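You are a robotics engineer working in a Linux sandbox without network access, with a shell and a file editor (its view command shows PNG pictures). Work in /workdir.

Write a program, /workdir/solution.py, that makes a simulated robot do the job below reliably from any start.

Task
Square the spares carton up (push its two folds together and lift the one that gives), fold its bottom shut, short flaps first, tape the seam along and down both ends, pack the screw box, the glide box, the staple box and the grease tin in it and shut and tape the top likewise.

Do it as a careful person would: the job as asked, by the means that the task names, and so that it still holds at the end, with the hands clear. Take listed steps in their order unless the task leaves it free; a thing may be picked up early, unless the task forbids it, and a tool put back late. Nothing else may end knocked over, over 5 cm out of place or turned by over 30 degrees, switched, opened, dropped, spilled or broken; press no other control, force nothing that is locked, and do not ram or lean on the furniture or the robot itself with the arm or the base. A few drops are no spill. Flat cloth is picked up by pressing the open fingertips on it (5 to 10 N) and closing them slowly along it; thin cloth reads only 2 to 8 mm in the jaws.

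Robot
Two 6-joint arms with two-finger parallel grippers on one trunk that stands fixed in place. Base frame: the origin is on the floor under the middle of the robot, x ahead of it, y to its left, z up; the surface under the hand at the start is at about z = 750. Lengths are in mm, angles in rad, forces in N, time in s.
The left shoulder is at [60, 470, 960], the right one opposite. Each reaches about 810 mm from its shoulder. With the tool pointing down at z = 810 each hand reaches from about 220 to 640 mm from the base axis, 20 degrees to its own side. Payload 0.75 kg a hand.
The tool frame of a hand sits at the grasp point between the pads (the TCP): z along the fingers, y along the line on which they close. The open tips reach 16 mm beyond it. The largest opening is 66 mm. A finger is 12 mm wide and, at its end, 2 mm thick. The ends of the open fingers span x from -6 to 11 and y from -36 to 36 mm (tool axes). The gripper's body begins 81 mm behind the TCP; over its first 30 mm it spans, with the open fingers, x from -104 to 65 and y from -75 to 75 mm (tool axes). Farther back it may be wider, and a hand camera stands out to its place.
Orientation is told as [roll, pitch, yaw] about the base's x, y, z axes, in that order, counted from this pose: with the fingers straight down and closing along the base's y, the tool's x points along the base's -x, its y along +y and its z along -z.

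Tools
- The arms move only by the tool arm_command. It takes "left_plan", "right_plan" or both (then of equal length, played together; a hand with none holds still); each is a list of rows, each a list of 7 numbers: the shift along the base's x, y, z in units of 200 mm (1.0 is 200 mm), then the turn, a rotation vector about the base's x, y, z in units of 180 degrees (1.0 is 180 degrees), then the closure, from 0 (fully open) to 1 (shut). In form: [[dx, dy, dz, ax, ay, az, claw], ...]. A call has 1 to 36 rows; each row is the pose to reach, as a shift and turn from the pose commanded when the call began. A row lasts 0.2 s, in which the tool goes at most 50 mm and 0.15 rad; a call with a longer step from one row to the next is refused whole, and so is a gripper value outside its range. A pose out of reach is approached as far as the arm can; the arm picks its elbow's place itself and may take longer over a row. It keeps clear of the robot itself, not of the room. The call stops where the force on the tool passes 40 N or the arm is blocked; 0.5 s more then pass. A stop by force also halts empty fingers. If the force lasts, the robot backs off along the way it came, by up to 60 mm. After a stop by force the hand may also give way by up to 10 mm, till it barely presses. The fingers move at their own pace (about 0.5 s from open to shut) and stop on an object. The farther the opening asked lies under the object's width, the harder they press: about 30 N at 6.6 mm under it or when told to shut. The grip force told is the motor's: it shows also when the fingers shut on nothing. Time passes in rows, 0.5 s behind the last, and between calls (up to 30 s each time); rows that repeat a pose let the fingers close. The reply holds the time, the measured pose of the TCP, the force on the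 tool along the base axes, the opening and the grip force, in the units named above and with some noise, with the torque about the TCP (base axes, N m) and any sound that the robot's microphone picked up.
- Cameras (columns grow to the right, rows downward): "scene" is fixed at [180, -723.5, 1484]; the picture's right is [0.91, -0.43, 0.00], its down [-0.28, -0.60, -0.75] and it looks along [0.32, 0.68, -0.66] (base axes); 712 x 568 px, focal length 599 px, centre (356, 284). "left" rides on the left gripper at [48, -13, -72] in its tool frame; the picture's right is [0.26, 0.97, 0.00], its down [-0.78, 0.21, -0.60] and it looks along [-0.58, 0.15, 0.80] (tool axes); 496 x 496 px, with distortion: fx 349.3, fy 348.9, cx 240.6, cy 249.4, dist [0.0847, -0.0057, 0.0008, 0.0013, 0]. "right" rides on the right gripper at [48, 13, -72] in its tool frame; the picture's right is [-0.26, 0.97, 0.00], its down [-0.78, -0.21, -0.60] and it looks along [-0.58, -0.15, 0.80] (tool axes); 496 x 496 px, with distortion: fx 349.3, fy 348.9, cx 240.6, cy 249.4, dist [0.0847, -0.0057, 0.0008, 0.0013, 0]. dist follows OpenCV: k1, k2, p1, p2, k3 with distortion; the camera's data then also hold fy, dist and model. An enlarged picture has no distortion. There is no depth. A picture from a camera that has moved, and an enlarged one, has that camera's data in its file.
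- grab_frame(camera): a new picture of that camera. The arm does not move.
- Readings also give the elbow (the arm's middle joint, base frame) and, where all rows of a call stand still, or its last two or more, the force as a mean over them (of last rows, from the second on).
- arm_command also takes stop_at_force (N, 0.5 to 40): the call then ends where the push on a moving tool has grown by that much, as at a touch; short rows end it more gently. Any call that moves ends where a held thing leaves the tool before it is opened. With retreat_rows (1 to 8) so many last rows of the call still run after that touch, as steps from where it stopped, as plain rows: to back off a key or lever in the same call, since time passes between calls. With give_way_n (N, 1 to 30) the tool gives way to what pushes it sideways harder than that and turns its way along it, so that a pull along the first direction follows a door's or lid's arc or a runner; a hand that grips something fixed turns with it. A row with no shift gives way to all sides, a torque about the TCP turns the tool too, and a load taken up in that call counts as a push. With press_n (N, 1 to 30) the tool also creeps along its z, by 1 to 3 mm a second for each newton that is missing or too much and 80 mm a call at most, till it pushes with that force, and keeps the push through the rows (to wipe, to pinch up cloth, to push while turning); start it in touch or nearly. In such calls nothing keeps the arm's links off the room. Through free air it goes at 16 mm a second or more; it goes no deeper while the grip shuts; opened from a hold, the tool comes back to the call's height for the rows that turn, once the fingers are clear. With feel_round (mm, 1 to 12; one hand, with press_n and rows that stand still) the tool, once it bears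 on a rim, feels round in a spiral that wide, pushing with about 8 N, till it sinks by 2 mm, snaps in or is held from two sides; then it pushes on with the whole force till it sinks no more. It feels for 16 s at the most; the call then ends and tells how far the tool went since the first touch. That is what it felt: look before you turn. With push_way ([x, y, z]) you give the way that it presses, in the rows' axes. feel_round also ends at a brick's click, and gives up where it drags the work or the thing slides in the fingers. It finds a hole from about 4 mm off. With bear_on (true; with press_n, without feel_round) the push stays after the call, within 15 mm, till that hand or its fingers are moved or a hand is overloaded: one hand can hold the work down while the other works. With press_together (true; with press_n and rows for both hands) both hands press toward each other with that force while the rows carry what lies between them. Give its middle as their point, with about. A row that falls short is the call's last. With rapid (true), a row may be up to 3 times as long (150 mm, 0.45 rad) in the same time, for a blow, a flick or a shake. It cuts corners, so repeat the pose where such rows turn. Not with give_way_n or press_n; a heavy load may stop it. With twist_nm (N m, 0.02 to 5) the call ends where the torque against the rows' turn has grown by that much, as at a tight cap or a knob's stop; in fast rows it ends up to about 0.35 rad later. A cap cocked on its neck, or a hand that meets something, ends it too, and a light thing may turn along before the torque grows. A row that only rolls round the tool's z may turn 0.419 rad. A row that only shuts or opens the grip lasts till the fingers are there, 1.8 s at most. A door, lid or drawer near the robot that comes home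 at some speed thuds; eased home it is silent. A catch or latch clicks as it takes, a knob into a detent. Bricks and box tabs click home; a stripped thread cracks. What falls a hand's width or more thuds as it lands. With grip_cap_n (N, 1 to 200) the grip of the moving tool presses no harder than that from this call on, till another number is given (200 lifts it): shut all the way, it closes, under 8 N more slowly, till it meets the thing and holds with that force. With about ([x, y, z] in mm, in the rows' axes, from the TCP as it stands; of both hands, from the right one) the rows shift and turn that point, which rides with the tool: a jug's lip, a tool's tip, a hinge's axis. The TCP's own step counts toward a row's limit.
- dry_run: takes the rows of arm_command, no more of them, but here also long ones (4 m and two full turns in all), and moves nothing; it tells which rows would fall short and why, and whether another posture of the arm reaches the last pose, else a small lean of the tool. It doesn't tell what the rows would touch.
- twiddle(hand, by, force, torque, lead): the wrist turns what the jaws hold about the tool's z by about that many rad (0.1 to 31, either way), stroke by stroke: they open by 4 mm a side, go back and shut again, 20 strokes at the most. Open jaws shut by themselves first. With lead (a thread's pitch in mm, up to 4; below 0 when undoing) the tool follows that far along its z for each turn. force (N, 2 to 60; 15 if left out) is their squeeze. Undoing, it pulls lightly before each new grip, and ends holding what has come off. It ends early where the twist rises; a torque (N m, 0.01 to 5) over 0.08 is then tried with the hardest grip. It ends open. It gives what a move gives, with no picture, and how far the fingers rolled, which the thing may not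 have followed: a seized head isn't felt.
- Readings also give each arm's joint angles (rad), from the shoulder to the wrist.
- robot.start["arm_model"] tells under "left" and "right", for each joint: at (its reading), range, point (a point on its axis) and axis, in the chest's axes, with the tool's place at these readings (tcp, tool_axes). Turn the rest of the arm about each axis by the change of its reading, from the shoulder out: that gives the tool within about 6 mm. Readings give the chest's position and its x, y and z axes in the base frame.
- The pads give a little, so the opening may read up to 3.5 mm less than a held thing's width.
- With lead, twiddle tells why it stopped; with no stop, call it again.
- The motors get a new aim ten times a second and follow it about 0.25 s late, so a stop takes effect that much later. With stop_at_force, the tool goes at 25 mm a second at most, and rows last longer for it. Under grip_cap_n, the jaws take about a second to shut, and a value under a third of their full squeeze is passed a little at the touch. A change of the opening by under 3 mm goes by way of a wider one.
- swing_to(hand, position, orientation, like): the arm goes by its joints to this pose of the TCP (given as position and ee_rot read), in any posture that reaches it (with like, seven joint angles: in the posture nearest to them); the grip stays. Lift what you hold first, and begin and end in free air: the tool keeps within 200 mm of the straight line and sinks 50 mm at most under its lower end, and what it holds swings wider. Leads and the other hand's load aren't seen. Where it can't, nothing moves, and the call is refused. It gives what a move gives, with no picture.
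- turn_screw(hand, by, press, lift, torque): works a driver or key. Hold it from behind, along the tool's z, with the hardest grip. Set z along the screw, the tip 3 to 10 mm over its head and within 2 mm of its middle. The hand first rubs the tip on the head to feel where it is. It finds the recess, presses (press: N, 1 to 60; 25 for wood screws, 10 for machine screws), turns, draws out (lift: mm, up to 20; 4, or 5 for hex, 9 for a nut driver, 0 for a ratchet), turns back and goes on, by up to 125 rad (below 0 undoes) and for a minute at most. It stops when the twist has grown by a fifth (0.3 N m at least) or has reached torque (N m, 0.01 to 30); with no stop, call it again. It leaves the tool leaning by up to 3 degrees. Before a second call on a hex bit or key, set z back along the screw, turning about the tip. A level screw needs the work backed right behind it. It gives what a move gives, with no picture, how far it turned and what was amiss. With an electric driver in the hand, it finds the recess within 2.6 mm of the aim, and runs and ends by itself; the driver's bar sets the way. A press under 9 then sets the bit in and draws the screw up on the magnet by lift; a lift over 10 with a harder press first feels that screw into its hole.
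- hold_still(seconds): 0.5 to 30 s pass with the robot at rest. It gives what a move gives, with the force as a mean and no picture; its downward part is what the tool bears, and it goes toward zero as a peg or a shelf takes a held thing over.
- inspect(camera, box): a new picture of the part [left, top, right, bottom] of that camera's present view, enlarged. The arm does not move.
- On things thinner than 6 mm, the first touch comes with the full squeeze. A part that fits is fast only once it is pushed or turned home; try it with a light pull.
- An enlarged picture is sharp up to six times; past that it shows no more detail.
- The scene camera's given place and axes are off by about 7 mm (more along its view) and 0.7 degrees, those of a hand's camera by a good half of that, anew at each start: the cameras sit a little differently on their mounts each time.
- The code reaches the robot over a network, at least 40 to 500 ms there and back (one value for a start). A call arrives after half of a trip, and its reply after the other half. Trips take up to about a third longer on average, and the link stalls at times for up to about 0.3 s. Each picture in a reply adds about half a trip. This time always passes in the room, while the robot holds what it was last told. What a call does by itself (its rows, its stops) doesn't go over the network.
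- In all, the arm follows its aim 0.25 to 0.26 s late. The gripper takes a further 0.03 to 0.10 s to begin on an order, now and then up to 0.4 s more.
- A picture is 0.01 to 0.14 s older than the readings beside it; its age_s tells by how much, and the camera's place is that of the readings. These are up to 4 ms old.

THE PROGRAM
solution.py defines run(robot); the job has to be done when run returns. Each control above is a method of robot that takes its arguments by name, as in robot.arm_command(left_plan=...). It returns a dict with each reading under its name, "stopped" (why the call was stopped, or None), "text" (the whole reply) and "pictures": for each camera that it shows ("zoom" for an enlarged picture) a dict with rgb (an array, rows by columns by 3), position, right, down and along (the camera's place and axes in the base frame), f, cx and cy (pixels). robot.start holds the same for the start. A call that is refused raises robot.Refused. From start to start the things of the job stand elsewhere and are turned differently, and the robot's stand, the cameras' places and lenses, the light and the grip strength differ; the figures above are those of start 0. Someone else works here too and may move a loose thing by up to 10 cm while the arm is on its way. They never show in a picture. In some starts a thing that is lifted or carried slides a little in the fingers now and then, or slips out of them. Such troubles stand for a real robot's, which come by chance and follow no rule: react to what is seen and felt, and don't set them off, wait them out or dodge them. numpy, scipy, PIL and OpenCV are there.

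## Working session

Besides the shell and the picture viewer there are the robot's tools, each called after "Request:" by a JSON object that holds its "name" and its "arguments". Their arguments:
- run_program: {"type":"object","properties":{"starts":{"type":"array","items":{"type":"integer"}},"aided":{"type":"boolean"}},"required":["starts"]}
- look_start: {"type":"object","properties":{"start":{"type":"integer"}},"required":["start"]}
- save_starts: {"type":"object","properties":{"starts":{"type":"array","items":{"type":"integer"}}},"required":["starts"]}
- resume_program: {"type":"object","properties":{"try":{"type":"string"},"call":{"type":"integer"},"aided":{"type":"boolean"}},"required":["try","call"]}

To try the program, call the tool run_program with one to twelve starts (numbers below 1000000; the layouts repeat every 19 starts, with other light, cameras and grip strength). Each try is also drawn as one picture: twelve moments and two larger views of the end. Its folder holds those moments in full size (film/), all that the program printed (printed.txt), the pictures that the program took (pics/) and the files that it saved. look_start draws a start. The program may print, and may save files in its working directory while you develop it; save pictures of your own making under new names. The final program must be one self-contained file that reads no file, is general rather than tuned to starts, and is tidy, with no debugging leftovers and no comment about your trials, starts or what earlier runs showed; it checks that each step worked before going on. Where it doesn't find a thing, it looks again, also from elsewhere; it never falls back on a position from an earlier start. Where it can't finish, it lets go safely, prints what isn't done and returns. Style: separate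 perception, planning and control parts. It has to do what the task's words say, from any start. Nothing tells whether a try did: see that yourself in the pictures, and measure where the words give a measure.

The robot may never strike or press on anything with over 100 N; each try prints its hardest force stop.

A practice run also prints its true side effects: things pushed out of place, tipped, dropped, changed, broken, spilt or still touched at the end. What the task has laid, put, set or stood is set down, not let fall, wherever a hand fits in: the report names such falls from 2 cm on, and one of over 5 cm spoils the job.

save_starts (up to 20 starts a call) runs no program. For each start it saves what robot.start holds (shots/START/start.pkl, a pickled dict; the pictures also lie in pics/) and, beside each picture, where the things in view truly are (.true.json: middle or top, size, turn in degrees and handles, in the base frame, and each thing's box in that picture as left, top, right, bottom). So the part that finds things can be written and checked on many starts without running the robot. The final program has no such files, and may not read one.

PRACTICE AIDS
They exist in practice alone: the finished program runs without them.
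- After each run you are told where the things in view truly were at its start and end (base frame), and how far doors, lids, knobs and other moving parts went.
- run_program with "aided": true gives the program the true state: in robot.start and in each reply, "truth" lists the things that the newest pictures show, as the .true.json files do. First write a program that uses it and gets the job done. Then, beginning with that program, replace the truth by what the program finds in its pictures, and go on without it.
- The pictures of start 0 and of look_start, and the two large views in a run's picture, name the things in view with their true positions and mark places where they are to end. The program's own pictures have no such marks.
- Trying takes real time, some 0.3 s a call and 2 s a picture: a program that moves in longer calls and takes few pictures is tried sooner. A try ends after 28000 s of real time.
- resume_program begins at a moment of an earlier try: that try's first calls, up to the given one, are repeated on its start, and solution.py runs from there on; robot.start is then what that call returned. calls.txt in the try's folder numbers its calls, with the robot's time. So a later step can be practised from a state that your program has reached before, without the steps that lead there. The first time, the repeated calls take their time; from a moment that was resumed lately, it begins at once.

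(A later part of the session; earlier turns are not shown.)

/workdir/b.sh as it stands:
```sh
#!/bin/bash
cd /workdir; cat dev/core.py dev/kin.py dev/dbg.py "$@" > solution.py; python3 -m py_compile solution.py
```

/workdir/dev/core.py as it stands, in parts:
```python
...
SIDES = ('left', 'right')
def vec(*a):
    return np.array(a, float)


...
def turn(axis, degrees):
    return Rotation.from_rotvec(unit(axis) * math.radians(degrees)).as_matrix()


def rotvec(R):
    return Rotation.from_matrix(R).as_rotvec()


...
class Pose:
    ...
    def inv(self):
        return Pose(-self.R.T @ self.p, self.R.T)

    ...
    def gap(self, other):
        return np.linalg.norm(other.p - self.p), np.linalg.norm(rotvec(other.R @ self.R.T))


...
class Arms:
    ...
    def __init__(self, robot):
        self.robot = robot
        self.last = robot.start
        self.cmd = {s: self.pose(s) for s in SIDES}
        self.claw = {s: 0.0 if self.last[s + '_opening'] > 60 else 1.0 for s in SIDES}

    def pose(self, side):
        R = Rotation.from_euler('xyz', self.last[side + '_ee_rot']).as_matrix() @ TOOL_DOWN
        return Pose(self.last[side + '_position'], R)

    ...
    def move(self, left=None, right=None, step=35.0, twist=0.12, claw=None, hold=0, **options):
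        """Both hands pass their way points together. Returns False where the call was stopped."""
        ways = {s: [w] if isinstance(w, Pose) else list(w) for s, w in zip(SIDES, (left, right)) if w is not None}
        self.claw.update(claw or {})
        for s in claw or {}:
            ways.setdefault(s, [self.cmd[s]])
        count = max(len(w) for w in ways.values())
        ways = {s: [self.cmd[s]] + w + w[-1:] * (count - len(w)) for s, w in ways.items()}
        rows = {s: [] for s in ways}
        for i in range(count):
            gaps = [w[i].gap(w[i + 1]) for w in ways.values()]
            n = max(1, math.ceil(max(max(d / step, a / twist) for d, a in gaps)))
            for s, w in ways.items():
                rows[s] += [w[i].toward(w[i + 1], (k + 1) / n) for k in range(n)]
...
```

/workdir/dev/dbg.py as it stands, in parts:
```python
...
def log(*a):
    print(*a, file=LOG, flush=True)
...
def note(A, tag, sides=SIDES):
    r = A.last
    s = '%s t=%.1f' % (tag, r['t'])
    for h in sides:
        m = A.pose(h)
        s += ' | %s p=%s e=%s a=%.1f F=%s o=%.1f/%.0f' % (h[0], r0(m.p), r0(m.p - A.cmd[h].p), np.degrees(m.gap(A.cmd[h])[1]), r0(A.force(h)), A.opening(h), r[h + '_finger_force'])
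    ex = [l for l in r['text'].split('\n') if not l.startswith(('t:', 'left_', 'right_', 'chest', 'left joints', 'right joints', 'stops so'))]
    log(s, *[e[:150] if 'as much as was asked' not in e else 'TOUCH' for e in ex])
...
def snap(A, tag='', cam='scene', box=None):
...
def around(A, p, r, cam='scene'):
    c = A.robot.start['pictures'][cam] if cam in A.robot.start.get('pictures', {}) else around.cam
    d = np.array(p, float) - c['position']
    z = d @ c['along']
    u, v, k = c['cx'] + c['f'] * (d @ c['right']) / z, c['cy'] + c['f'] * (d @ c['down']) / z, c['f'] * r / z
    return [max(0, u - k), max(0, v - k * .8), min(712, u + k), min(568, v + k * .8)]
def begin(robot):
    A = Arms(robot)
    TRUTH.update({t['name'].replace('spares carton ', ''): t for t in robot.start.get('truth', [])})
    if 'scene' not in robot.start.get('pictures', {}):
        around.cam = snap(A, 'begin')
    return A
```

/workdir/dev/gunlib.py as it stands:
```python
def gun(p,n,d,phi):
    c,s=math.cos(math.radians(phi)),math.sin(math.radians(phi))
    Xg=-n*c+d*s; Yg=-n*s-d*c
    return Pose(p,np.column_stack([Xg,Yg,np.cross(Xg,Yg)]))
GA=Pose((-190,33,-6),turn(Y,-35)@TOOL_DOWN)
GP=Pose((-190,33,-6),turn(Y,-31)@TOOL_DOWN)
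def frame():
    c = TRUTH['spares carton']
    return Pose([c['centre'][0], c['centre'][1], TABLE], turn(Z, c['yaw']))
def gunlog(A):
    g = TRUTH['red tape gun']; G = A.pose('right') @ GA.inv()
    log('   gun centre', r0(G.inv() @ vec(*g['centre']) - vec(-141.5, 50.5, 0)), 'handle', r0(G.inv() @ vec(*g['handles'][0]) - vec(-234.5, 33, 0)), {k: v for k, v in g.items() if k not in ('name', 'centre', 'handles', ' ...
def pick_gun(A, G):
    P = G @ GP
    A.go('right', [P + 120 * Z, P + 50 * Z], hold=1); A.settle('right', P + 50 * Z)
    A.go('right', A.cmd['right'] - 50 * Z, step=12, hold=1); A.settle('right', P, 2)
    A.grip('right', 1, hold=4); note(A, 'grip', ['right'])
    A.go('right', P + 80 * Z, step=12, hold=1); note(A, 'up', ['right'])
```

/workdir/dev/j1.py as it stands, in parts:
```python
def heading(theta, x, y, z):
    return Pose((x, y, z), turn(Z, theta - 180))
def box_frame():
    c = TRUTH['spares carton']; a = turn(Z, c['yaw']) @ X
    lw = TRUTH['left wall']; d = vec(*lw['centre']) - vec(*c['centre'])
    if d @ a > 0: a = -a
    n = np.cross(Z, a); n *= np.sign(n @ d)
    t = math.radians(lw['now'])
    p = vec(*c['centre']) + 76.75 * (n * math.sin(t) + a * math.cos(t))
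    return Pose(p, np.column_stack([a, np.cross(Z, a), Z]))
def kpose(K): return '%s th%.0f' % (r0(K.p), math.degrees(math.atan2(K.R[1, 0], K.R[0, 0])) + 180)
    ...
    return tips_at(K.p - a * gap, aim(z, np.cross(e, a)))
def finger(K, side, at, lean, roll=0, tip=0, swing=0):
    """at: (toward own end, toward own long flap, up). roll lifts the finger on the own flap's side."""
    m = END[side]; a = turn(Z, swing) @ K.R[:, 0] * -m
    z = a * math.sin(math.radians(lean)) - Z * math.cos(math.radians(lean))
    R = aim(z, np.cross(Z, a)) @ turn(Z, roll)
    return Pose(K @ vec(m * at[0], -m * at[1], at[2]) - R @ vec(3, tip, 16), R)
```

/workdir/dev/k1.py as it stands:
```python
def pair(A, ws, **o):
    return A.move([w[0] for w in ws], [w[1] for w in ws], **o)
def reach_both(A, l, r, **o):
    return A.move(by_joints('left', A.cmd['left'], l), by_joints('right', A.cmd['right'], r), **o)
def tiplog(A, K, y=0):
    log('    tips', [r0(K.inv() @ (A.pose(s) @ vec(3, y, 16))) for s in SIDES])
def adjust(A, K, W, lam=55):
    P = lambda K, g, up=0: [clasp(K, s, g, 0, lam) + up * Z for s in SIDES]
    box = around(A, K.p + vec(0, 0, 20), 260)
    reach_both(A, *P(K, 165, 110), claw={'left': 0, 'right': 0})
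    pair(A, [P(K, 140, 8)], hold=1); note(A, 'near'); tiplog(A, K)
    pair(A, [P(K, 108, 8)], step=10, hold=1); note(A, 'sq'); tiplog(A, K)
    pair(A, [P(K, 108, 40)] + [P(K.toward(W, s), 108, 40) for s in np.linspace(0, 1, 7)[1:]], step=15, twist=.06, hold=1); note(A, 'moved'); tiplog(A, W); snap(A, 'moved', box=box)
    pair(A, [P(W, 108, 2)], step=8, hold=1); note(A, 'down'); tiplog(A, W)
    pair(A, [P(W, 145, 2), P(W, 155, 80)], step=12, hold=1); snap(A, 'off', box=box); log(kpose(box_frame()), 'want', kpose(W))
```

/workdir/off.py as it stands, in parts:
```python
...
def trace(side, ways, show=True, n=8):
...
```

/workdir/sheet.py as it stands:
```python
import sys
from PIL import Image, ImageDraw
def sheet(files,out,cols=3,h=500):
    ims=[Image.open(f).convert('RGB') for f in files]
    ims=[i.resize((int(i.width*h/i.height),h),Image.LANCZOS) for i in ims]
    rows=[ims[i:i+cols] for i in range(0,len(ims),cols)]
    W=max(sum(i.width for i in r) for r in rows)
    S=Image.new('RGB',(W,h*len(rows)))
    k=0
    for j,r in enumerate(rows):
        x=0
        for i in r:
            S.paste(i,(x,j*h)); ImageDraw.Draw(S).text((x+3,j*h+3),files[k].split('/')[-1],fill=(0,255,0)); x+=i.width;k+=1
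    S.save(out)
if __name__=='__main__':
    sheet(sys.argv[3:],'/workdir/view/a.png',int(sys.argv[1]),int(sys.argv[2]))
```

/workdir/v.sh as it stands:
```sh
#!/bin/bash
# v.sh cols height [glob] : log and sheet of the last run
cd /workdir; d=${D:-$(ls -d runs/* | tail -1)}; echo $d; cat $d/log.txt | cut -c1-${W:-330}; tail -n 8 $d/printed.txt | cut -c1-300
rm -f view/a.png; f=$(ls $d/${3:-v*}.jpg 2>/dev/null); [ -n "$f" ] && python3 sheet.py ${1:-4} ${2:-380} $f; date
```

```bash
cd /workdir; ./v.sh 3 420
```

```text
runs/040_start16
  snap 1 begin bbf=0 fbf=0.1 lbf=0 ltf=0 lw=89.2 rbf=-0 rtf=-0 rw=89.2 | ton 293,-113,874 y-89 t90 | gun 459,-530,779 y0 t0
  snap 2 a bbf=0 fbf=0.1 lbf=0 ltf=0 lw=89.2 rbf=-0 rtf=-0 rw=89.2 | ton 293,-113,874 y-89 t90 | gun 459,-530,779 y0 t0
370,-113,874 th91
short t=97.9 | l p=388,-35,955 e=19,2,45 a=4.1 F=6,-1,26 o=0.0/25 | r p=381,-185,951 e=10,3,41 a=4.2 F=-4,-6,38 o=0.0/26
    tips ['-73,20,65', '68,10,61']
  snap 3 short bbf=-12.8 btf=2.8 bw=95.8 fbf=-9.3 lbf=68.5 ltf=0 lw=84.2 rbf=72.8 rtf=-0 rw=84.2 | ton 301,-103,874 y-92 t90
  snap 4 up bbf=-1.5 bw=94.7 fbf=-1.5 ftf=1.5 lbf=35.2 ltf=0 lw=85.3 rbf=37.8 rtf=-0 rw=85.3 | ton 288,-110,874 y-91 t90
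364,-118,874 th89
  snap 5 above bbf=-1.5 btf=-1 bw=94.7 fbf=-1.5 ftf=1.5 lbf=35.2 ltf=0 lw=85.3 rbf=37.8 rw=85.3 | ton 288,-110,874 y-91 t90
strad t=107.7 | l p=434,-74,974 e=-1,-3,20 a=0.9 F=6,-10,14 o=65.9/1 | r p=294,-163,967 e=1,1,13 a=1.6 F=2,2,9 o=65.0/0
    tips ['-16,88,112', '18,-88,105']
    tips ['-51,56,66', '52,-56,59']
  snap 6 strad bbf=5.6 btf=0.6 bw=88.6 fbf=-1.4 ftf=-0.4 lbf=80.1 lw=91.4 rbf=72.9 rtf=-0 rw=91.4 | ton 291,-93,874 y-91 t90
push t=110.5 | l p=425,-66,974 e=18,5,24 a=3.5 F=14,-16,13 o=66.0/2 | r p=311,-160,959 e=-10,5,9 a=2.3 F=-11,-3,7 o=66.2/0
    tips ['-25,80,112', '14,-72,98']
    tips ['-58,47,66', '48,-39,51']
  snap 7 push bbf=9.6 btf=-4.2 bw=88.8 fbf=13.4 ftf=5.6 lbf=80.7 lw=91.1 rbf=88.4 rtf=-0 rw=91.2 | ton 287,-91,875 y-89 t90
push t=113.2 | l p=419,-56,973 e=37,15,23 a=6.5 F=17,-16,11 o=66.0/1 | r p=325,-153,957 e=-22,12,7 a=4.4 F=-16,1,7 o=66.2/0
    tips ['-36,75,111', '8,-59,95']
    tips ['-67,40,65', '41,-25,49']
  snap 8 push bbf=14.7 btf=-4.3 bw=89.4 fbf=21 ftf=7.1 lbf=81.6 lw=90.6 rbf=92.8 rtf=-0 rw=90.6 | ton 289,-86,875 y-86 t90
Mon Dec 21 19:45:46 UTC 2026
```

View /workdir/view/a.png

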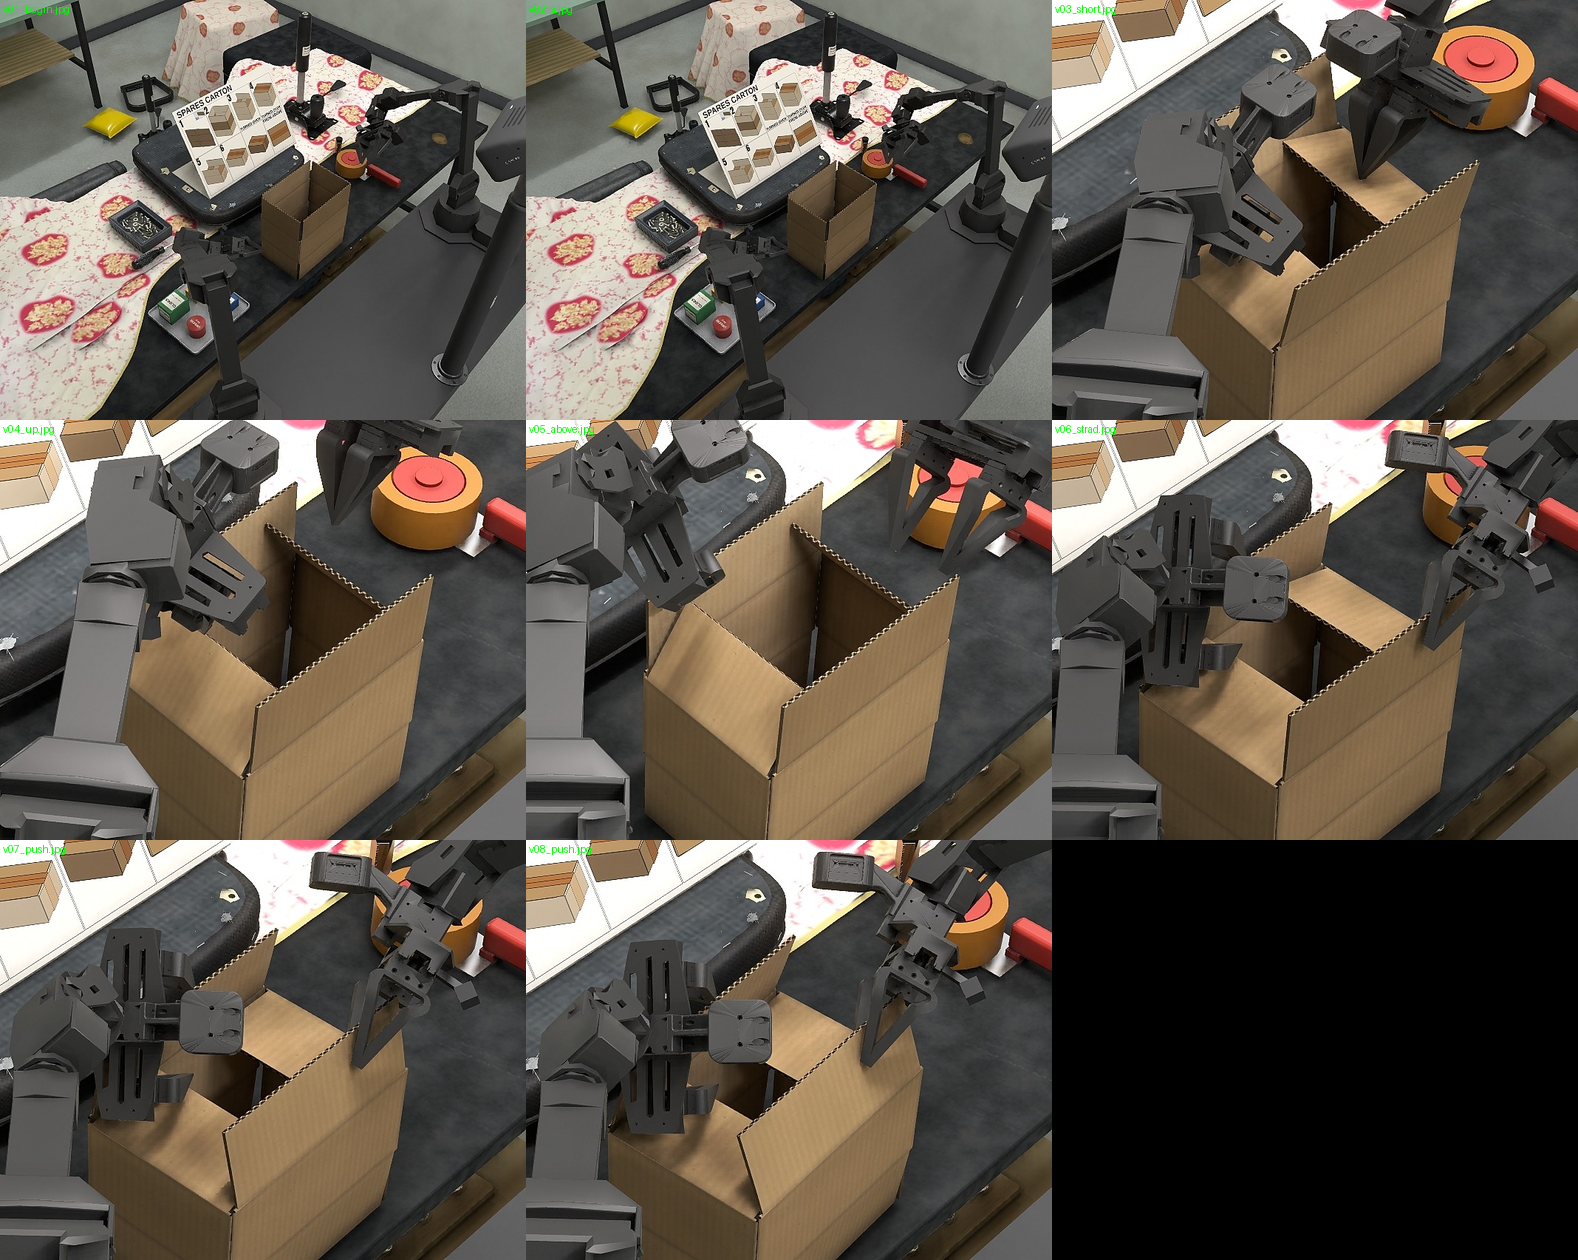

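```bash
cd /workdir; python3 - <<'E'
s=open('dev/core.py').read()
s+='''
    def track(self, left=None, right=None, gain=0.9, most=45.0, again=0, tol=2.0, **options):
        """Passes the way points under load: each one is led by what the readings have lagged so far."""
        ways = {s: [w] if isinstance(w, Pose) else list(w) for s, w in zip(SIDES, (left, right)) if w is not None}
        count = len(next(iter(ways.values())))
        lead = {s: self.lead[s] for s in ways}
        for i in range(count + again):
            aims = {s: w[min(i, count - 1)] for s, w in ways.items()}
            if not self.move(**{s: Pose(q.p + lead[s][:3], Rotation.from_rotvec(lead[s][3:]).as_matrix() @ q.R)
                                for s, q in aims.items()}, **options):
                return False
            worst = 0
            for s, q in aims.items():
                now = self.pose(s)
                new = lead[s] + gain * np.r_[q.p - now.p, 0.7 * rotvec(q.R @ now.R.T)]
                new[:3] *= min(1, most / np.linalg.norm(new[:3]))
                new[3:] *= min(1, 0.15 / np.linalg.norm(new[3:]))
                self.lead[s], lead[s], worst = new, new, max(worst, q.gap(now)[0])
            if i >= count - 1 and worst < tol:
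                break
        return True
'''
s=s.replace("        self.claw = {s: 0.0","        self.lead = {s: np.zeros(6) for s in SIDES}\n        self.claw = {s: 0.0")
s=s.replace("        self.claw.update(claw or {})\n","        self.claw.update(claw or {})\n        self.lead.update({s: np.zeros(6) for s in ways})\n")
open('dev/core.py','w').write(s)
E
cat >> dev/k1.py <<'E'
def both(A, ws, **o):
    return A.track([w[0] for w in ws], [w[1] for w in ws], **o)
E
cat > dev/k2.py <<'E'
def run(robot):
    A = begin(robot); A.claw = {'left': 0, 'right': 0}
    K = box_frame(); log(kpose(K)); box = around(A, K.p + vec(0, 0, 50), 220)
    F = lambda a, w, z, *k: [finger(K, s, (a, w, z), *k) for s in SIDES]
    reach_both(A, *F(150, 0, 130, 18, 90), claw={'left': 1, 'right': 1})
    both(A, [F(140, 0, 100, 18, 90), F(100, 0, 103, 18, 90), F(65, 0, 90, 18, 90), F(58, 0, 48, 15, 90), F(62, 0, 14, 12, 90)], step=14, again=1); note(A, 'short'); tiplog(A, K); snap(A, 'short', box=box)
    pair(A, [F(70, 0, 150, 18, 90)], step=30, hold=1); snap(A, 'up', box=box)
    K = box_frame(); log(kpose(K))
    pair(A, [F(30, 100, 175, 45, 45, 33)], claw={'left': 0, 'right': 0})
    both(A, [F(24, 95, 140, 50, 50, 33), F(18, 88, 112, 52, 62, 33), F(18, 88, 94, 52, 62, 33)], step=10, again=1); note(A, 'strad'); tiplog(A, K, 33); tiplog(A, K, -33); snap(A, 'strad', box=box)
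    for w in (72, 58, 44, 32):
        both(A, [F(18, w, 93, 52, 62, 33)], step=7, again=1); note(A, 'push'); tiplog(A, K, 33); tiplog(A, K, -33); snap(A, 'push', box=box)
E
./b.sh dev/j1.py dev/k1.py dev/k2.py
```

```text
(no output)
```

Request:
{"name": "resume_program", "arguments": {"try": "027_start16", "call": 46, "aided": true}}

```text
start 16: the program ran to its end; ended at 134 s after 30 calls; force stops 0; side effects: carton left bottom is still touched; carton back bottom is still touched; carton right bottom is still touched; picture: runs/041_start16/film.png
truly, at the start (base frame, mm): spares carton middle [421.0, -57.0, 752.0], turned -90.0 degrees; screw box middle [372.0, 225.0, 771.0], turned 2.0 degrees; spares carton inside top [379.0, -57.0, 828.0], turned -90.0 degrees; glide box middle [460.0, 333.0, 781.0], turned 2.0 degrees; staple box middle [464.0, 231.0, 768.0], turned 2.0 degrees; grease tin middle [368.0, 329.0, 774.0], turned 2.0 degrees; spares carton front bottom flap middle [335.0, -57.0, 752.0], turned to 0.0 degrees (shut 90.0, open 0.0); spares carton left bottom flap middle [338.0, -22.0, 758.0], turned to 0.0 degrees (shut 90.0, open 0.0); spares carton back bottom flap middle [335.0, -207.0, 761.0], turned to 0.0 degrees (shut 90.0, open 0.0); spares carton left wall middle [421.0, -22.0, 758.0], turned to 2.0 degrees (shut 90.0, open 0.0); spares carton back wall middle [421.0, -207.0, 761.0], turned to 178.0 degrees (shut 90.0, open 0.0); spares carton front top flap middle [507.0, -57.0, 752.0], turned to 0.0 degrees (shut 90.0, open 0.0); spares carton left top flap middle [503.0, -22.0, 758.0], turned to 0.0 degrees (shut 90.0, open 0.0); spares carton back top flap middle [508.0, -207.0, 761.0], turned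 to 0.0 degrees (shut 90.0, open 0.0); picking tray middle [416.0, 279.0, 757.0], turned 2.0 degrees; screw middle [636.0, 24.0, 821.0], turned -90.0 degrees
truly, at the end (base frame, mm): spares carton middle [248.0, -133.0, 872.0], turned -80.0 degrees; screw box middle [372.0, 225.0, 771.0], turned 2.0 degrees; spares carton inside top [322.0, -120.0, 917.0], turned -80.0 degrees; glide box middle [460.0, 333.0, 781.0], turned 2.0 degrees; staple box middle [464.0, 231.0, 768.0], turned 2.0 degrees; grease tin middle [368.0, 329.0, 774.0], turned 2.0 degrees; spares carton back bottom flap middle [391.0, -114.0, 964.0], turned to 8.6 degrees (shut 90.0, open 0.0); spares carton right bottom flap middle [336.0, -196.0, 917.0], turned to 96.2 degrees (shut 90.0, open 0.0); spares carton left bottom flap middle [309.0, -50.0, 908.0], turned to 103.8 degrees (shut 90.0, open 0.0); spares carton back wall middle [400.0, -114.0, 878.0], turned to 92.6 degrees (shut 90.0, open 0.0); spares carton front bottom flap middle [257.0, -130.0, 956.0], turned to 19.7 degrees (shut 90.0, open 0.0); spares carton right wall middle [342.0, -234.0, 877.0], turned to 87.4 degrees (shut 90.0, open 0.0); spares carton left wall middle [306.0, -13.0, 873.0], turned to 87.4 degrees (shut 90.0, open 0.0); spares carton back top flap middle [405.0, -115.0, 792.0], turned to -1.0 degrees (shut 90.0, open 0.0); spares carton left top flap middle [309.0, -15.0, 790.0], turned to 0.0 degrees (shut 90.0, open 0.0); spares carton right top flap middle [346.0, -235.0, 795.0], turned to -0.0 degrees (shut 90.0, open 0.0)
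truly, parts that move: spares carton front bottom flap turns from 90 (shut) to 0 (open) degrees: 0 at the start, 0 to 21.4 on the way, 19.7 at the end; spares carton left bottom flap turns from 90 (shut) to 0 (open) degrees: 0 at the start, 0 to 125.5 on the way, 103.8 at the end; spares carton back bottom flap turns from 90 (shut) to 0 (open) degrees: 0 at the start, 0 to 14.7 on the way, 8.6 at the end; spares carton left wall turns from 90 (shut) to 0 (open) degrees: 2 at the start, 2 to 90.9 on the way, 87.4 at the end; spares carton back wall turns from 90 (shut) to 0 (open) degrees: 178 at the start, 89.1 to 178 on the way, 92.6 at the end; spares carton front top flap turns from 90 (shut) to 0 (open) degrees: 0 at the start, 0 to 11.4 on the way, 11.3 at the end; spares carton left top flap turns from 90 (shut) to 0 (open) degrees: 0 at the start, 0 to 0 on the way, 0 at the end; spares carton back top flap turns from 90 (shut) to 0 (open) degrees: 0 at the start, -1 to 3.2 on the way, -1 at the end
```

```bash
cd /workdir; ./v.sh 3 380 'v0[2-9]*'
```

```text
runs/041_start16
  snap 1 begin bbf=0 fbf=0.1 lbf=0 ltf=0 lw=89.2 rbf=-0 rtf=-0 rw=89.2 | ton 293,-113,874 y-89 t90 | gun 459,-530,779 y0 t0
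370,-113,874 th91
short t=105.2 | l p=357,-52,903 e=-1,2,9 a=1.1 F=2,-4,6 o=0.0/26 | r p=371,-174,901 e=0,0,7 a=1.0 F=5,4,6 o=0.0/26
    tips ['-57,-9,14', '58,-3,12']
  snap 2 short bbf=0.1 bw=91.3 fbf=0.1 ftf=5.2 lbf=125.5 ltf=0 lw=88.7 rbf=125.2 rtf=-0 rw=88.7 | ton 296,-116,874 y-88 t90
  snap 3 up bbf=0.8 btf=1.3 bw=92.5 fbf=0.1 lbf=69.4 ltf=0 lw=87.5 rbf=79 rtf=-0 rw=87.5 | ton 295,-105,874 y-89 t90
372,-107,874 th91
strad t=117.9 | l p=443,-56,967 e=5,5,11 a=1.1 F=2,0,8 o=65.6/0 | r p=303,-156,957 e=-2,0,9 a=1.3 F=1,0,6 o=65.9/0
    tips ['-20,91,106', '18,-88,95']
    tips ['-55,60,59', '54,-57,49']
  snap 4 strad bbf=3.8 btf=0.9 bw=92.2 fbf=2.1 ftf=1.7 lbf=87.6 lw=87.8 rbf=90.3 rtf=-0 rw=87.8 | ton 295,-106,874 y-89 t90
push t=122.0 | l p=438,-49,951 e=31,20,2 a=3.8 F=11,-4,3 o=65.8/0 | r p=315,-154,951 e=-14,2,2 a=3.0 F=-11,-4,2 o=65.6/0
    tips ['-27,86,88', '17,-77,89']
    tips ['-62,54,43', '53,-45,44']
  snap 5 push bbf=11.4 btf=0.3 bw=92.6 fbf=10.1 ftf=1.6 lbf=105.1 ltf=0 lw=87.4 rbf=95.4 rw=87.4 | ton 296,-105,874 y-87 t90
push t=125.9 | l p=428,-45,953 e=56,37,-3 a=7.7 F=2,11,-2 o=65.3/0 | r p=329,-154,953 e=-21,3,-3 a=5.2 F=-16,-8,0 o=65.6/0
    tips ['-32,77,90', '17,-63,90']
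    tips ['-67,44,45', '53,-30,45']
  snap 6 push bbf=13.9 btf=-0.4 bw=92.6 fbf=21.4 ftf=1.4 lbf=105 ltf=0 lw=87.4 rbf=95.5 rw=87.4 | ton 296,-109,875 y-83 t89
push t=129.6 | l p=391,-62,955 e=29,17,-5 a=5.2 F=15,-10,1 o=65.8/1 | r p=355,-156,957 e=-3,1,3 a=1.2 F=3,3,3 o=65.5/0
    tips ['-15,38,92', '18,-35,95']
    tips ['-51,7,47', '55,-5,49']
  snap 7 push bbf=10.9 btf=-1 bw=92.4 fbf=19.7 lbf=104.1 ltf=0 lw=87.6 rbf=93.4 rtf=-0 rw=87.6 | ton 255,-120,872 y-86 t88
push t=132.8 | l p=386,-58,956 e=33,18,-2 a=5.1 F=14,-7,1 o=65.8/1 | r p=354,-154,953 e=-13,3,1 a=2.2 F=-12,-3,0 o=65.5/0
    tips ['-19,33,94', '17,-36,91']
    tips ['-55,3,48', '53,-6,45']
  snap 8 push bbf=10.9 btf=-1 bw=92.6 fbf=19.7 lbf=104.5 ltf=0 lw=87.4 rbf=96.6 rtf=-0 rw=87.4 | ton 252,-122,872 y-84 t88
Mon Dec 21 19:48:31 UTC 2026
```

View /workdir/view/a.png

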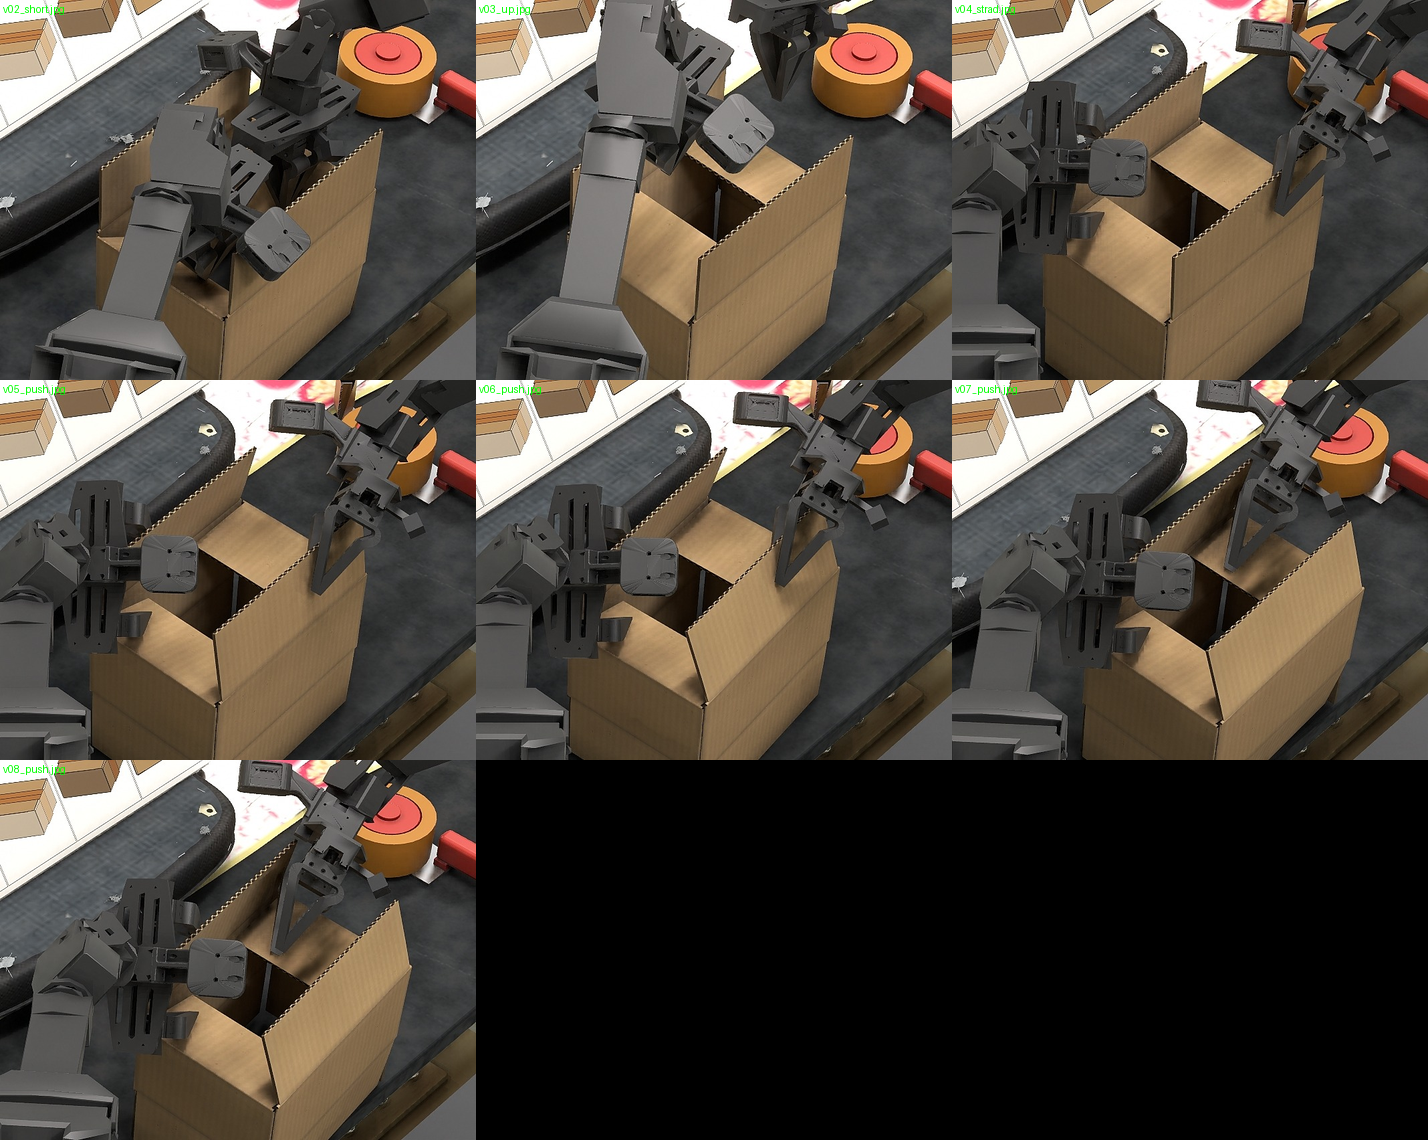

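```bash
cd /workdir; cut -c1-260 runs/033_start16/log.txt | head -30; ls runs/033_start16/*.jpg | head -20; cut -c1-260 runs/031_start16/log.txt | tail -22
```

```text
  snap 1 begin bbf=1.5 bw=92.4 fbf=0.1 ftf=0.7 lbf=93.1 ltf=-0 lw=87.6 rbf=92.3 rtf=-0 rw=87.6 | ton 290,-113,874 y-90 t90
   [[-15.7, -98.2, 109.2], [10.6, 102.2, 121.2]]
   [[-5.8, -72.3, 111.4], [12.8, 71.2, 111.8]]
in t=223.1 | l p=295,-99,996 e=-16,-1,3 a=1.6 F=-11,13,1 o=0.0/26 | r p=437,-140,997 e=14,-15,4 a=3.7 F=14,2,1 o=0.0/26
  snap 2 xin bbf=14 btf=0.4 bw=87.6 fbf=14.4 ftf=0.7 lbf=93 ltf=-0 lw=92.4 rbf=92.2 rw=92.4 | ton 289,-115,874 y-95 t90
   [[-2.6, -44.4, 99.1], [5.2, 45.4, 99.9]]
in t=226.2 | l p=322,-102,984 e=-15,-3,9 a=1.1 F=-9,11,4 o=0.0/26 | r p=411,-133,985 e=15,-13,11 a=3.7 F=13,1,5 o=0.0/26
  snap 3 xin bbf=36.3 btf=0.4 bw=87.6 fbf=37.6 ftf=0.7 lbf=93 ltf=-0 lw=92.4 rbf=92.2 rw=92.4 | ton 289,-115,874 y-95 t90
   [[2.4, -33.9, 74.5], [3.1, 22.1, 72.8]]
in t=229.2 | l p=333,-107,959 e=-18,-7,14 a=1.3 F=-6,3,8 o=0.0/26 | r p=388,-131,958 e=6,-5,12 a=2.5 F=10,3,4 o=0.0/26
  snap 4 xin bbf=70.8 btf=2.1 bw=87.6 fbf=69.1 ftf=-1 lbf=93 ltf=-0 lw=92.4 rbf=92.2 rw=92.4 | ton 291,-115,874 y-95 t90
   [[-2.0, -14.5, 57.3], [-1.0, 21.2, 51.1]]
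in t=232.1 | l p=352,-102,942 e=3,-3,26 a=2.0 F=5,-7,14 o=0.0/26 | r p=388,-127,936 e=3,-1,20 a=2.0 F=1,-1,10 o=0.0/26
  snap 5 xin bbf=90.4 btf=1 bw=87.6 fbf=90.4 ftf=0.1 lbf=93 ltf=-0 lw=92.4 rbf=92.2 rw=92.4 | ton 290,-115,874 y-95 t90
   [[-25.1, -30.9, 107.5], [24.3, 30.0, 125.3]]
  snap 6 xup bbf=47.9 btf=0.3 bw=91 fbf=48.9 ftf=1.3 lbf=92.9 ltf=-0 lw=89 rbf=92.1 rw=89 | ton 289,-113,874 y-94 t90
[365.5, -119.7, 874.0] [[-0.1, 1.0, 0.0], [-1.0, -0.1, 0.0], [0.0, 0.0, 1.0]]
hold t=242.7 | l p=373,-79,944 e=5,-1,31 a=2.5 F=3,-3,16 o=65.8/0 | r p=397,-301,1065 e=1,-2,5 a=2.2 F=1,1,-4 o=0.0/25
  snap 7 xhold bbf=87.5 btf=0.6 bw=91 fbf=90.5 ftf=1.1 lbf=92.9 ltf=-0 lw=89 rbf=92.1 rw=89 | ton 289,-113,874 y-94 t90
[-28.7, 4.9, 59.2]
grip t=260.6 | r p=411,-548,773 e=-4,-2,14 a=1.6 F=-4,0,3 o=22.0/33
up t=263.3 | r p=402,-545,855 e=-9,3,2 a=2.4 F=3,1,-11 o=21.4/33
  snap 8 gun bbf=87.9 btf=0.5 bw=91 fbf=90.5 ftf=1.1 lbf=92.9 ltf=-0 lw=89 rbf=92.1 rw=89 | ton 289,-113,874 y-94 t90 | gun 442,-520,853 y2 t6
   gun centre -7,6,-5 handle -7,5,-3 {'yaw': 2.0, 'tilt': 6} M [-0.3, 0.1, -0.2]
runs/033_start16/v01_begin.jpg
runs/033_start16/v02_xin.jpg
runs/033_start16/v03_xin.jpg
runs/033_start16/v04_xin.jpg
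runs/033_start16/v05_xin.jpg
runs/033_start16/v06_xup.jpg
runs/033_start16/v07_xhold.jpg
runs/033_start16/v08_gun.jpg
  snap 5 up bbf=0 bw=92.3 fbf=0.1 ftf=1.5 lbf=46.3 ltf=0 lw=87.7 rbf=47.2 rtf=-0 rw=87.7 | ton 300,-114,874 y-90 t90
   [[-71.2, -1.3, 43.4], [70.3, 2.1, 46.9]]
  snap 6 90 bbf=0 bw=92.3 fbf=0.1 ftf=1.4 lbf=102.2 ltf=0 lw=87.7 rbf=91.3 rtf=-0 rw=87.7 | ton 300,-114,874 y-90 t90
   [[-78.6, -3.0, 105.4], [76.8, -0.7, 102.3]]
  snap 7 up bbf=0 bw=92.4 fbf=0.1 ftf=2 lbf=53.3 ltf=0 lw=87.6 rbf=50 rtf=-0 rw=87.6 | ton 299,-114,874 y-90 t90
   [[-72.5, -0.7, 44.1], [71.0, 2.2, 45.7]]
  snap 8 90 bbf=0 bw=92.5 fbf=0.1 ftf=1.7 lbf=100.8 ltf=-0 lw=87.5 rbf=92.6 rtf=-0 rw=87.5 | ton 299,-114,874 y-90 t90
  snap 9 90 bbf=0 bw=92.4 fbf=0.1 ftf=1.7 lbf=103.9 ltf=-0 lw=87.6 rbf=96 rtf=-0 rw=87.6 | ton 299,-114,874 y-90 t90
   [[-76.6, -4.7, 109.4], [77.3, -2.6, 101.0]]
  snap 10 up bbf=0 bw=92.7 fbf=0.1 ftf=1.8 lbf=61.8 ltf=-0 lw=87.3 rbf=56.8 rtf=-0 rw=87.3 | ton 297,-113,874 y-90 t90
  snap 11 up bbf=0 bw=92.7 fbf=0.1 ftf=1.8 lbf=61.8 ltf=-0 lw=87.3 rbf=56.8 rtf=-0 rw=87.3 | ton 297,-113,874 y-90 t90
   [[-73.6, -3.7, 18.1], [75.8, -0.3, 14.3]]
  snap 12 130 bbf=0 bw=92.6 fbf=-0.1 ftf=1.4 lbf=135.2 ltf=-0 lw=87.4 rbf=133.7 rtf=-0 rw=87.4 | ton 298,-113,874 y-90 t90
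   [[-76.5, -3.6, 112.3], [76.7, -3.0, 101.7]]
  snap 13 up bbf=0 bw=92.3 fbf=-0.1 ftf=2 lbf=72.8 ltf=-0 lw=87.7 rbf=72 rtf=-0 rw=87.7 | ton 295,-113,874 y-90 t90
   [[-92.5, -17.0, 9.4], [90.2, -7.2, 9.4]]
deep t=157.4 | l p=353,-20,899 e=-15,-13,4 a=2.5 F=13,-28,5 o=0.0/26 | r p=363,-204,899 e=-8,15,4 a=2.3 F=8,17,5 o=0.0/26
  snap 14 xdeep bbf=1 bw=91.6 fbf=-1.4 ftf=6.7 lbf=157.5 ltf=-0 lw=88.4 rbf=156.9 rtf=-0 rw=88.4 | ton 289,-113,874 y-89 t90
   [[-85.2, -8.7, 22.1], [85.3, -2.7, 23.9]]
   [[-76.1, -2.0, 98.4], [76.7, -2.2, 102.8]]
  snap 15 up bbf=1 bw=92.3 fbf=-1.4 ftf=0.6 lbf=87.6 ltf=-0 lw=87.7 rbf=87 rtf=-0 rw=87.7 | ton 293,-112,874 y-91 t90
  snap 16 xup bbf=1 bw=92.3 fbf=-1.4 ftf=0.6 lbf=87.6 ltf=-0 lw=87.7 rbf=87 rtf=-0 rw=87.7 | ton 293,-112,874 y-91 t90
```

```bash
cd /workdir
python3 - <<'E'
s=open('dev/j1.py').read()
s=s.replace("def finger(K, side, at, lean, roll=0, tip=0, swing=0):","def finger(K, side, at, lean, roll=0, tip=0, swing=0, tilt=0):").replace("@ turn(Z, roll)\n","@ turn(Z, roll) @ turn(Y, -tilt)\n")
open('dev/j1.py','w').write(s)
E
cat > dev/k3.py <<'E'
def shorts(A, K, box):
    F = lambda a, z, lean, tip=33, tilt=12: [finger(K, s, (a, -16, z), lean, 90, tip, 0, tilt) for s in SIDES]
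    return F
def fold_shorts(A, K, box):
    F = shorts(A, K, box)
    reach_both(A, *F(150, 150, 32), claw={'left': 0, 'right': 0})
    both(A, [F(135, 108, 30), F(100, 106, 28), F(70, 92, 24), F(66, 60, 18), F(66, 8, 15)], step=14); note(A, 'short'); tiplog(A, K, 33); snap(A, 'short', box=box)
    A.move(*F(107, 0, 14, 0), step=8, claw={'left': .72, 'right': .72}, hold=3); note(A, 'pinch'); tiplog(A, K); snap(A, 'pinch', box=box)
    A.move(*F(72, 25, 15), step=10, claw={'left': 0, 'right': 0})
    pair(A, [F(72, 75, 24), F(85, 150, 34)], step=30); snap(A, 'up', box=box)
def arc(K, b, r=62):
    return [finger(K, s, (-6 + max(b, 0) / 6, 77 - r * math.sin(math.radians(b)), 50 + r * math.cos(math.radians(b))), 50) for s in SIDES]
def fold_longs(A, K, box):
    reach_both(A, *[p + 60 * Z for p in arc(K, -26)], claw={'left': 1, 'right': 1})
    both(A, [arc(K, -22)], again=1); note(A, 'pre')
    for b in (20, 50, 80, 108):
        pair(A, [arc(K, b - 15), arc(K, b)], step=8, hold=1); note(A, 'in'); tiplog(A, K); snap(A, 'in', box=box)
    pair(A, [[finger(K, s, (25, 30, 130), 50) for s in SIDES]], step=20, hold=1)
def run(robot):
    A = begin(robot); A.claw = {'left': 0, 'right': 0}
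    K = box_frame(); log(kpose(K))
    adjust(A, K, heading(130, 381, -150, 874))
    K = box_frame(); box = around(A, K.p + vec(0, 0, 50), 220)
    fold_shorts(A, K, box)
    K = box_frame(); log(kpose(K))
    fold_longs(A, K, box); snap(A, 'end', box=box); log(kpose(box_frame()))
E
cat > /tmp/t.py <<'E'
import sys; sys.path.insert(0,'/workdir')
from off import *
TRUTH={}
exec(open('/workdir/dev/j1.py').read()); exec(open('/workdir/dev/k3.py').read())
for x,y in ((381,-150),(330,-150),(402,-150),(402,-175)):
  K=heading(130,x,y,874); F=shorts(None,K,None)
  for i,s in enumerate(SIDES):
    print(x,y,trace(s,[w[i] for w in [F(150,150,32),F(135, 108, 30), F(100, 106, 28), F(70, 92, 24), F(66, 60, 18), F(66, 8, 15),F(107,0,14,0),F(72,75,24),F(85,150,34),[p+60*Z for p in arc(K,-26)],arc(K,-22),arc(K,50),arc(K,108)]],show=x==381))
K=heading(130,381,-150,874); F=shorts(None,K,None)
for P in F(66,8,15): print([ (K.inv()@(P@vec(*v))).round() for v in ((3,33,16),(3,-33,16),(-77,0,-100),(65,0,-72))])
E
python3 /tmp/t.py; ./b.sh dev/j1.py dev/k1.py dev/k3.py
```

```text
0 [ 249.  -17. 1020.] 469 [ 1.19  0.2   0.    1.57  0.05  0.79 -1.34]
1 [259. -28. 980.] 470 [ 1.17  0.29  0.    1.56  0.08  0.74 -1.37]
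2 [281. -55. 979.] 508 [ 1.15  0.42  0.    1.35  0.1   0.85 -1.4 ]
3 [300. -78. 967.] 544 [ 1.12  0.57  0.    1.11  0.12  1.01 -1.41]
4 [303. -82. 939.] 559 [ 1.11  0.68  0.    0.99  0.15  1.12 -1.4 ]
5 [303. -82. 889.] 556 [ 1.11  0.76  0.    1.01  0.16  1.08 -1.42]
6 [298. -75. 890.] 551 [ 1.11  0.73  0.    1.05  0.17  1.08 -1.42]
7 [299. -77. 950.] 536 [ 1.12  0.58  0.    1.16  0.13  0.95 -1.41]
8 [ 291.  -67. 1019.] 518 [ 1.15  0.39  0.    1.29  0.07  0.84 -1.39]
9 [ 458.  -80. 1052.] 571 [ 0.96  0.64  0.    0.88 -0.1   0.75  0.13]
10 [455. -82. 994.] 551 [ 0.97  0.65  0.    1.05 -0.14  0.57  0.18]
11 [ 395. -121.  976.] 550 [ 1.11  0.68  0.    1.06 -0.34  0.57  0.44]
12 [ 380. -121.  917.] 531 [ 1.13  0.71  0.    1.2  -0.51  0.42  0.64]
381 -150 (0.4618178460339718, np.float64(0.21998409983528333))
0 [ 513. -283. 1020.] 544 [ 0.16  0.49  0.    1.11  0.59  1.63 -0.47]
1 [ 503. -272.  980.] 520 [ 0.2   0.47  0.    1.28  0.56  1.47 -0.52]
2 [ 481. -245.  979.] 504 [ 0.28  0.4   0.    1.37  0.54  1.39 -0.47]
3 [ 462. -222.  967.] 487 [ 0.36  0.35  0.    1.47  0.48  1.28 -0.42]
4 [ 459. -218.  939.] 473 [ 0.41  0.35  0.    1.55  0.39  1.15 -0.39]
5 [ 459. -218.  889.] 456 [ 0.44  0.4   0.    1.63  0.36  0.99 -0.42]
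6 [ 464. -225.  890.] 458 [ 0.42  0.41  0.    1.62  0.34  1.   -0.42]
7 [ 463. -223.  950.] 482 [ 0.36  0.37  0.    1.5   0.49  1.24 -0.45]
8 [ 471. -233. 1019.] 517 [ 0.27  0.39  0.    1.3   0.62  1.51 -0.41]
9 [ 304. -220. 1052.] 428 [ 0.37  0.06  0.    1.77  0.81  1.65 -1.98]
10 [ 307. -218.  994.] 405 [ 0.37  0.13  0.    1.87  0.81  1.52 -2.11]
11 [ 367. -179.  976.] 464 [ 0.41  0.37  0.    1.59  0.82  1.53 -2.05]
12 [ 382. -179.  917.] 463 [ 0.39  0.49  0.    1.6   0.83  1.45 -2.16]
381 -150 (0.551295095031642, np.float64(0.21581336093651426))
330 -150 (0.5467206694526705, np.float64(0.21866825536565893))
330 -150 (0.611035022096037, np.float64(0.2121809123103091))
402 -150 (0.4171606669837441, np.float64(0.21988037575022013))
402 -150 (0.51695771537498, np.float64(0.2179131470684026))
402 -175 (0.2922759997460356, np.float64(0.22341031259047994))
402 -175 (0.4870718802679117, np.float64(0.2171012938304253))
[array([-66., -16.,   8.]), array([-130.,  -16.,   -9.]), array([-132.,  -70.,  125.]), array([-117.,   63.,   70.])]
[array([66., 16.,  8.]), array([130.,  16.,  -9.]), array([132.,  70., 125.]), array([117., -63.,  70.])]
```

```bash
cd /workdir; ls runs | tail -3; tail -n 30 solution.py
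```

```text
039_start16
040_start16
041_start16
    pair(A, [P(W, 108, 2)], step=8, hold=1); note(A, 'down'); tiplog(A, W)
    pair(A, [P(W, 145, 2), P(W, 155, 80)], step=12, hold=1); snap(A, 'off', box=box); log(kpose(box_frame()), 'want', kpose(W))
def both(A, ws, **o):
    return A.track([w[0] for w in ws], [w[1] for w in ws], **o)
def shorts(A, K, box):
    F = lambda a, z, lean, tip=33, tilt=12: [finger(K, s, (a, -16, z), lean, 90, tip, 0, tilt) for s in SIDES]
    return F
def fold_shorts(A, K, box):
    F = shorts(A, K, box)
    reach_both(A, *F(150, 150, 32), claw={'left': 0, 'right': 0})
    both(A, [F(135, 108, 30), F(100, 106, 28), F(70, 92, 24), F(66, 60, 18), F(66, 8, 15)], step=14); note(A, 'short'); tiplog(A, K, 33); snap(A, 'short', box=box)
    A.move(*F(107, 0, 14, 0), step=8, claw={'left': .72, 'right': .72}, hold=3); note(A, 'pinch'); tiplog(A, K); snap(A, 'pinch', box=box)
    A.move(*F(72, 25, 15), step=10, claw={'left': 0, 'right': 0})
    pair(A, [F(72, 75, 24), F(85, 150, 34)], step=30); snap(A, 'up', box=box)
def arc(K, b, r=62):
    return [finger(K, s, (-6 + max(b, 0) / 6, 77 - r * math.sin(math.radians(b)), 50 + r * math.cos(math.radians(b))), 50) for s in SIDES]
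def fold_longs(A, K, box):
    reach_both(A, *[p + 60 * Z for p in arc(K, -26)], claw={'left': 1, 'right': 1})
    both(A, [arc(K, -22)], again=1); note(A, 'pre')
    for b in (20, 50, 80, 108):
        pair(A, [arc(K, b - 15), arc(K, b)], step=8, hold=1); note(A, 'in'); tiplog(A, K); snap(A, 'in', box=box)
    pair(A, [[finger(K, s, (25, 30, 130), 50) for s in SIDES]], step=20, hold=1)
def run(robot):
    A = begin(robot); A.claw = {'left': 0, 'right': 0}
    K = box_frame(); log(kpose(K))
    adjust(A, K, heading(130, 381, -150, 874))
    K = box_frame(); box = around(A, K.p + vec(0, 0, 50), 220)
    fold_shorts(A, K, box)
    K = box_frame(); log(kpose(K))
    fold_longs(A, K, box); snap(A, 'end', box=box); log(kpose(box_frame()))
```

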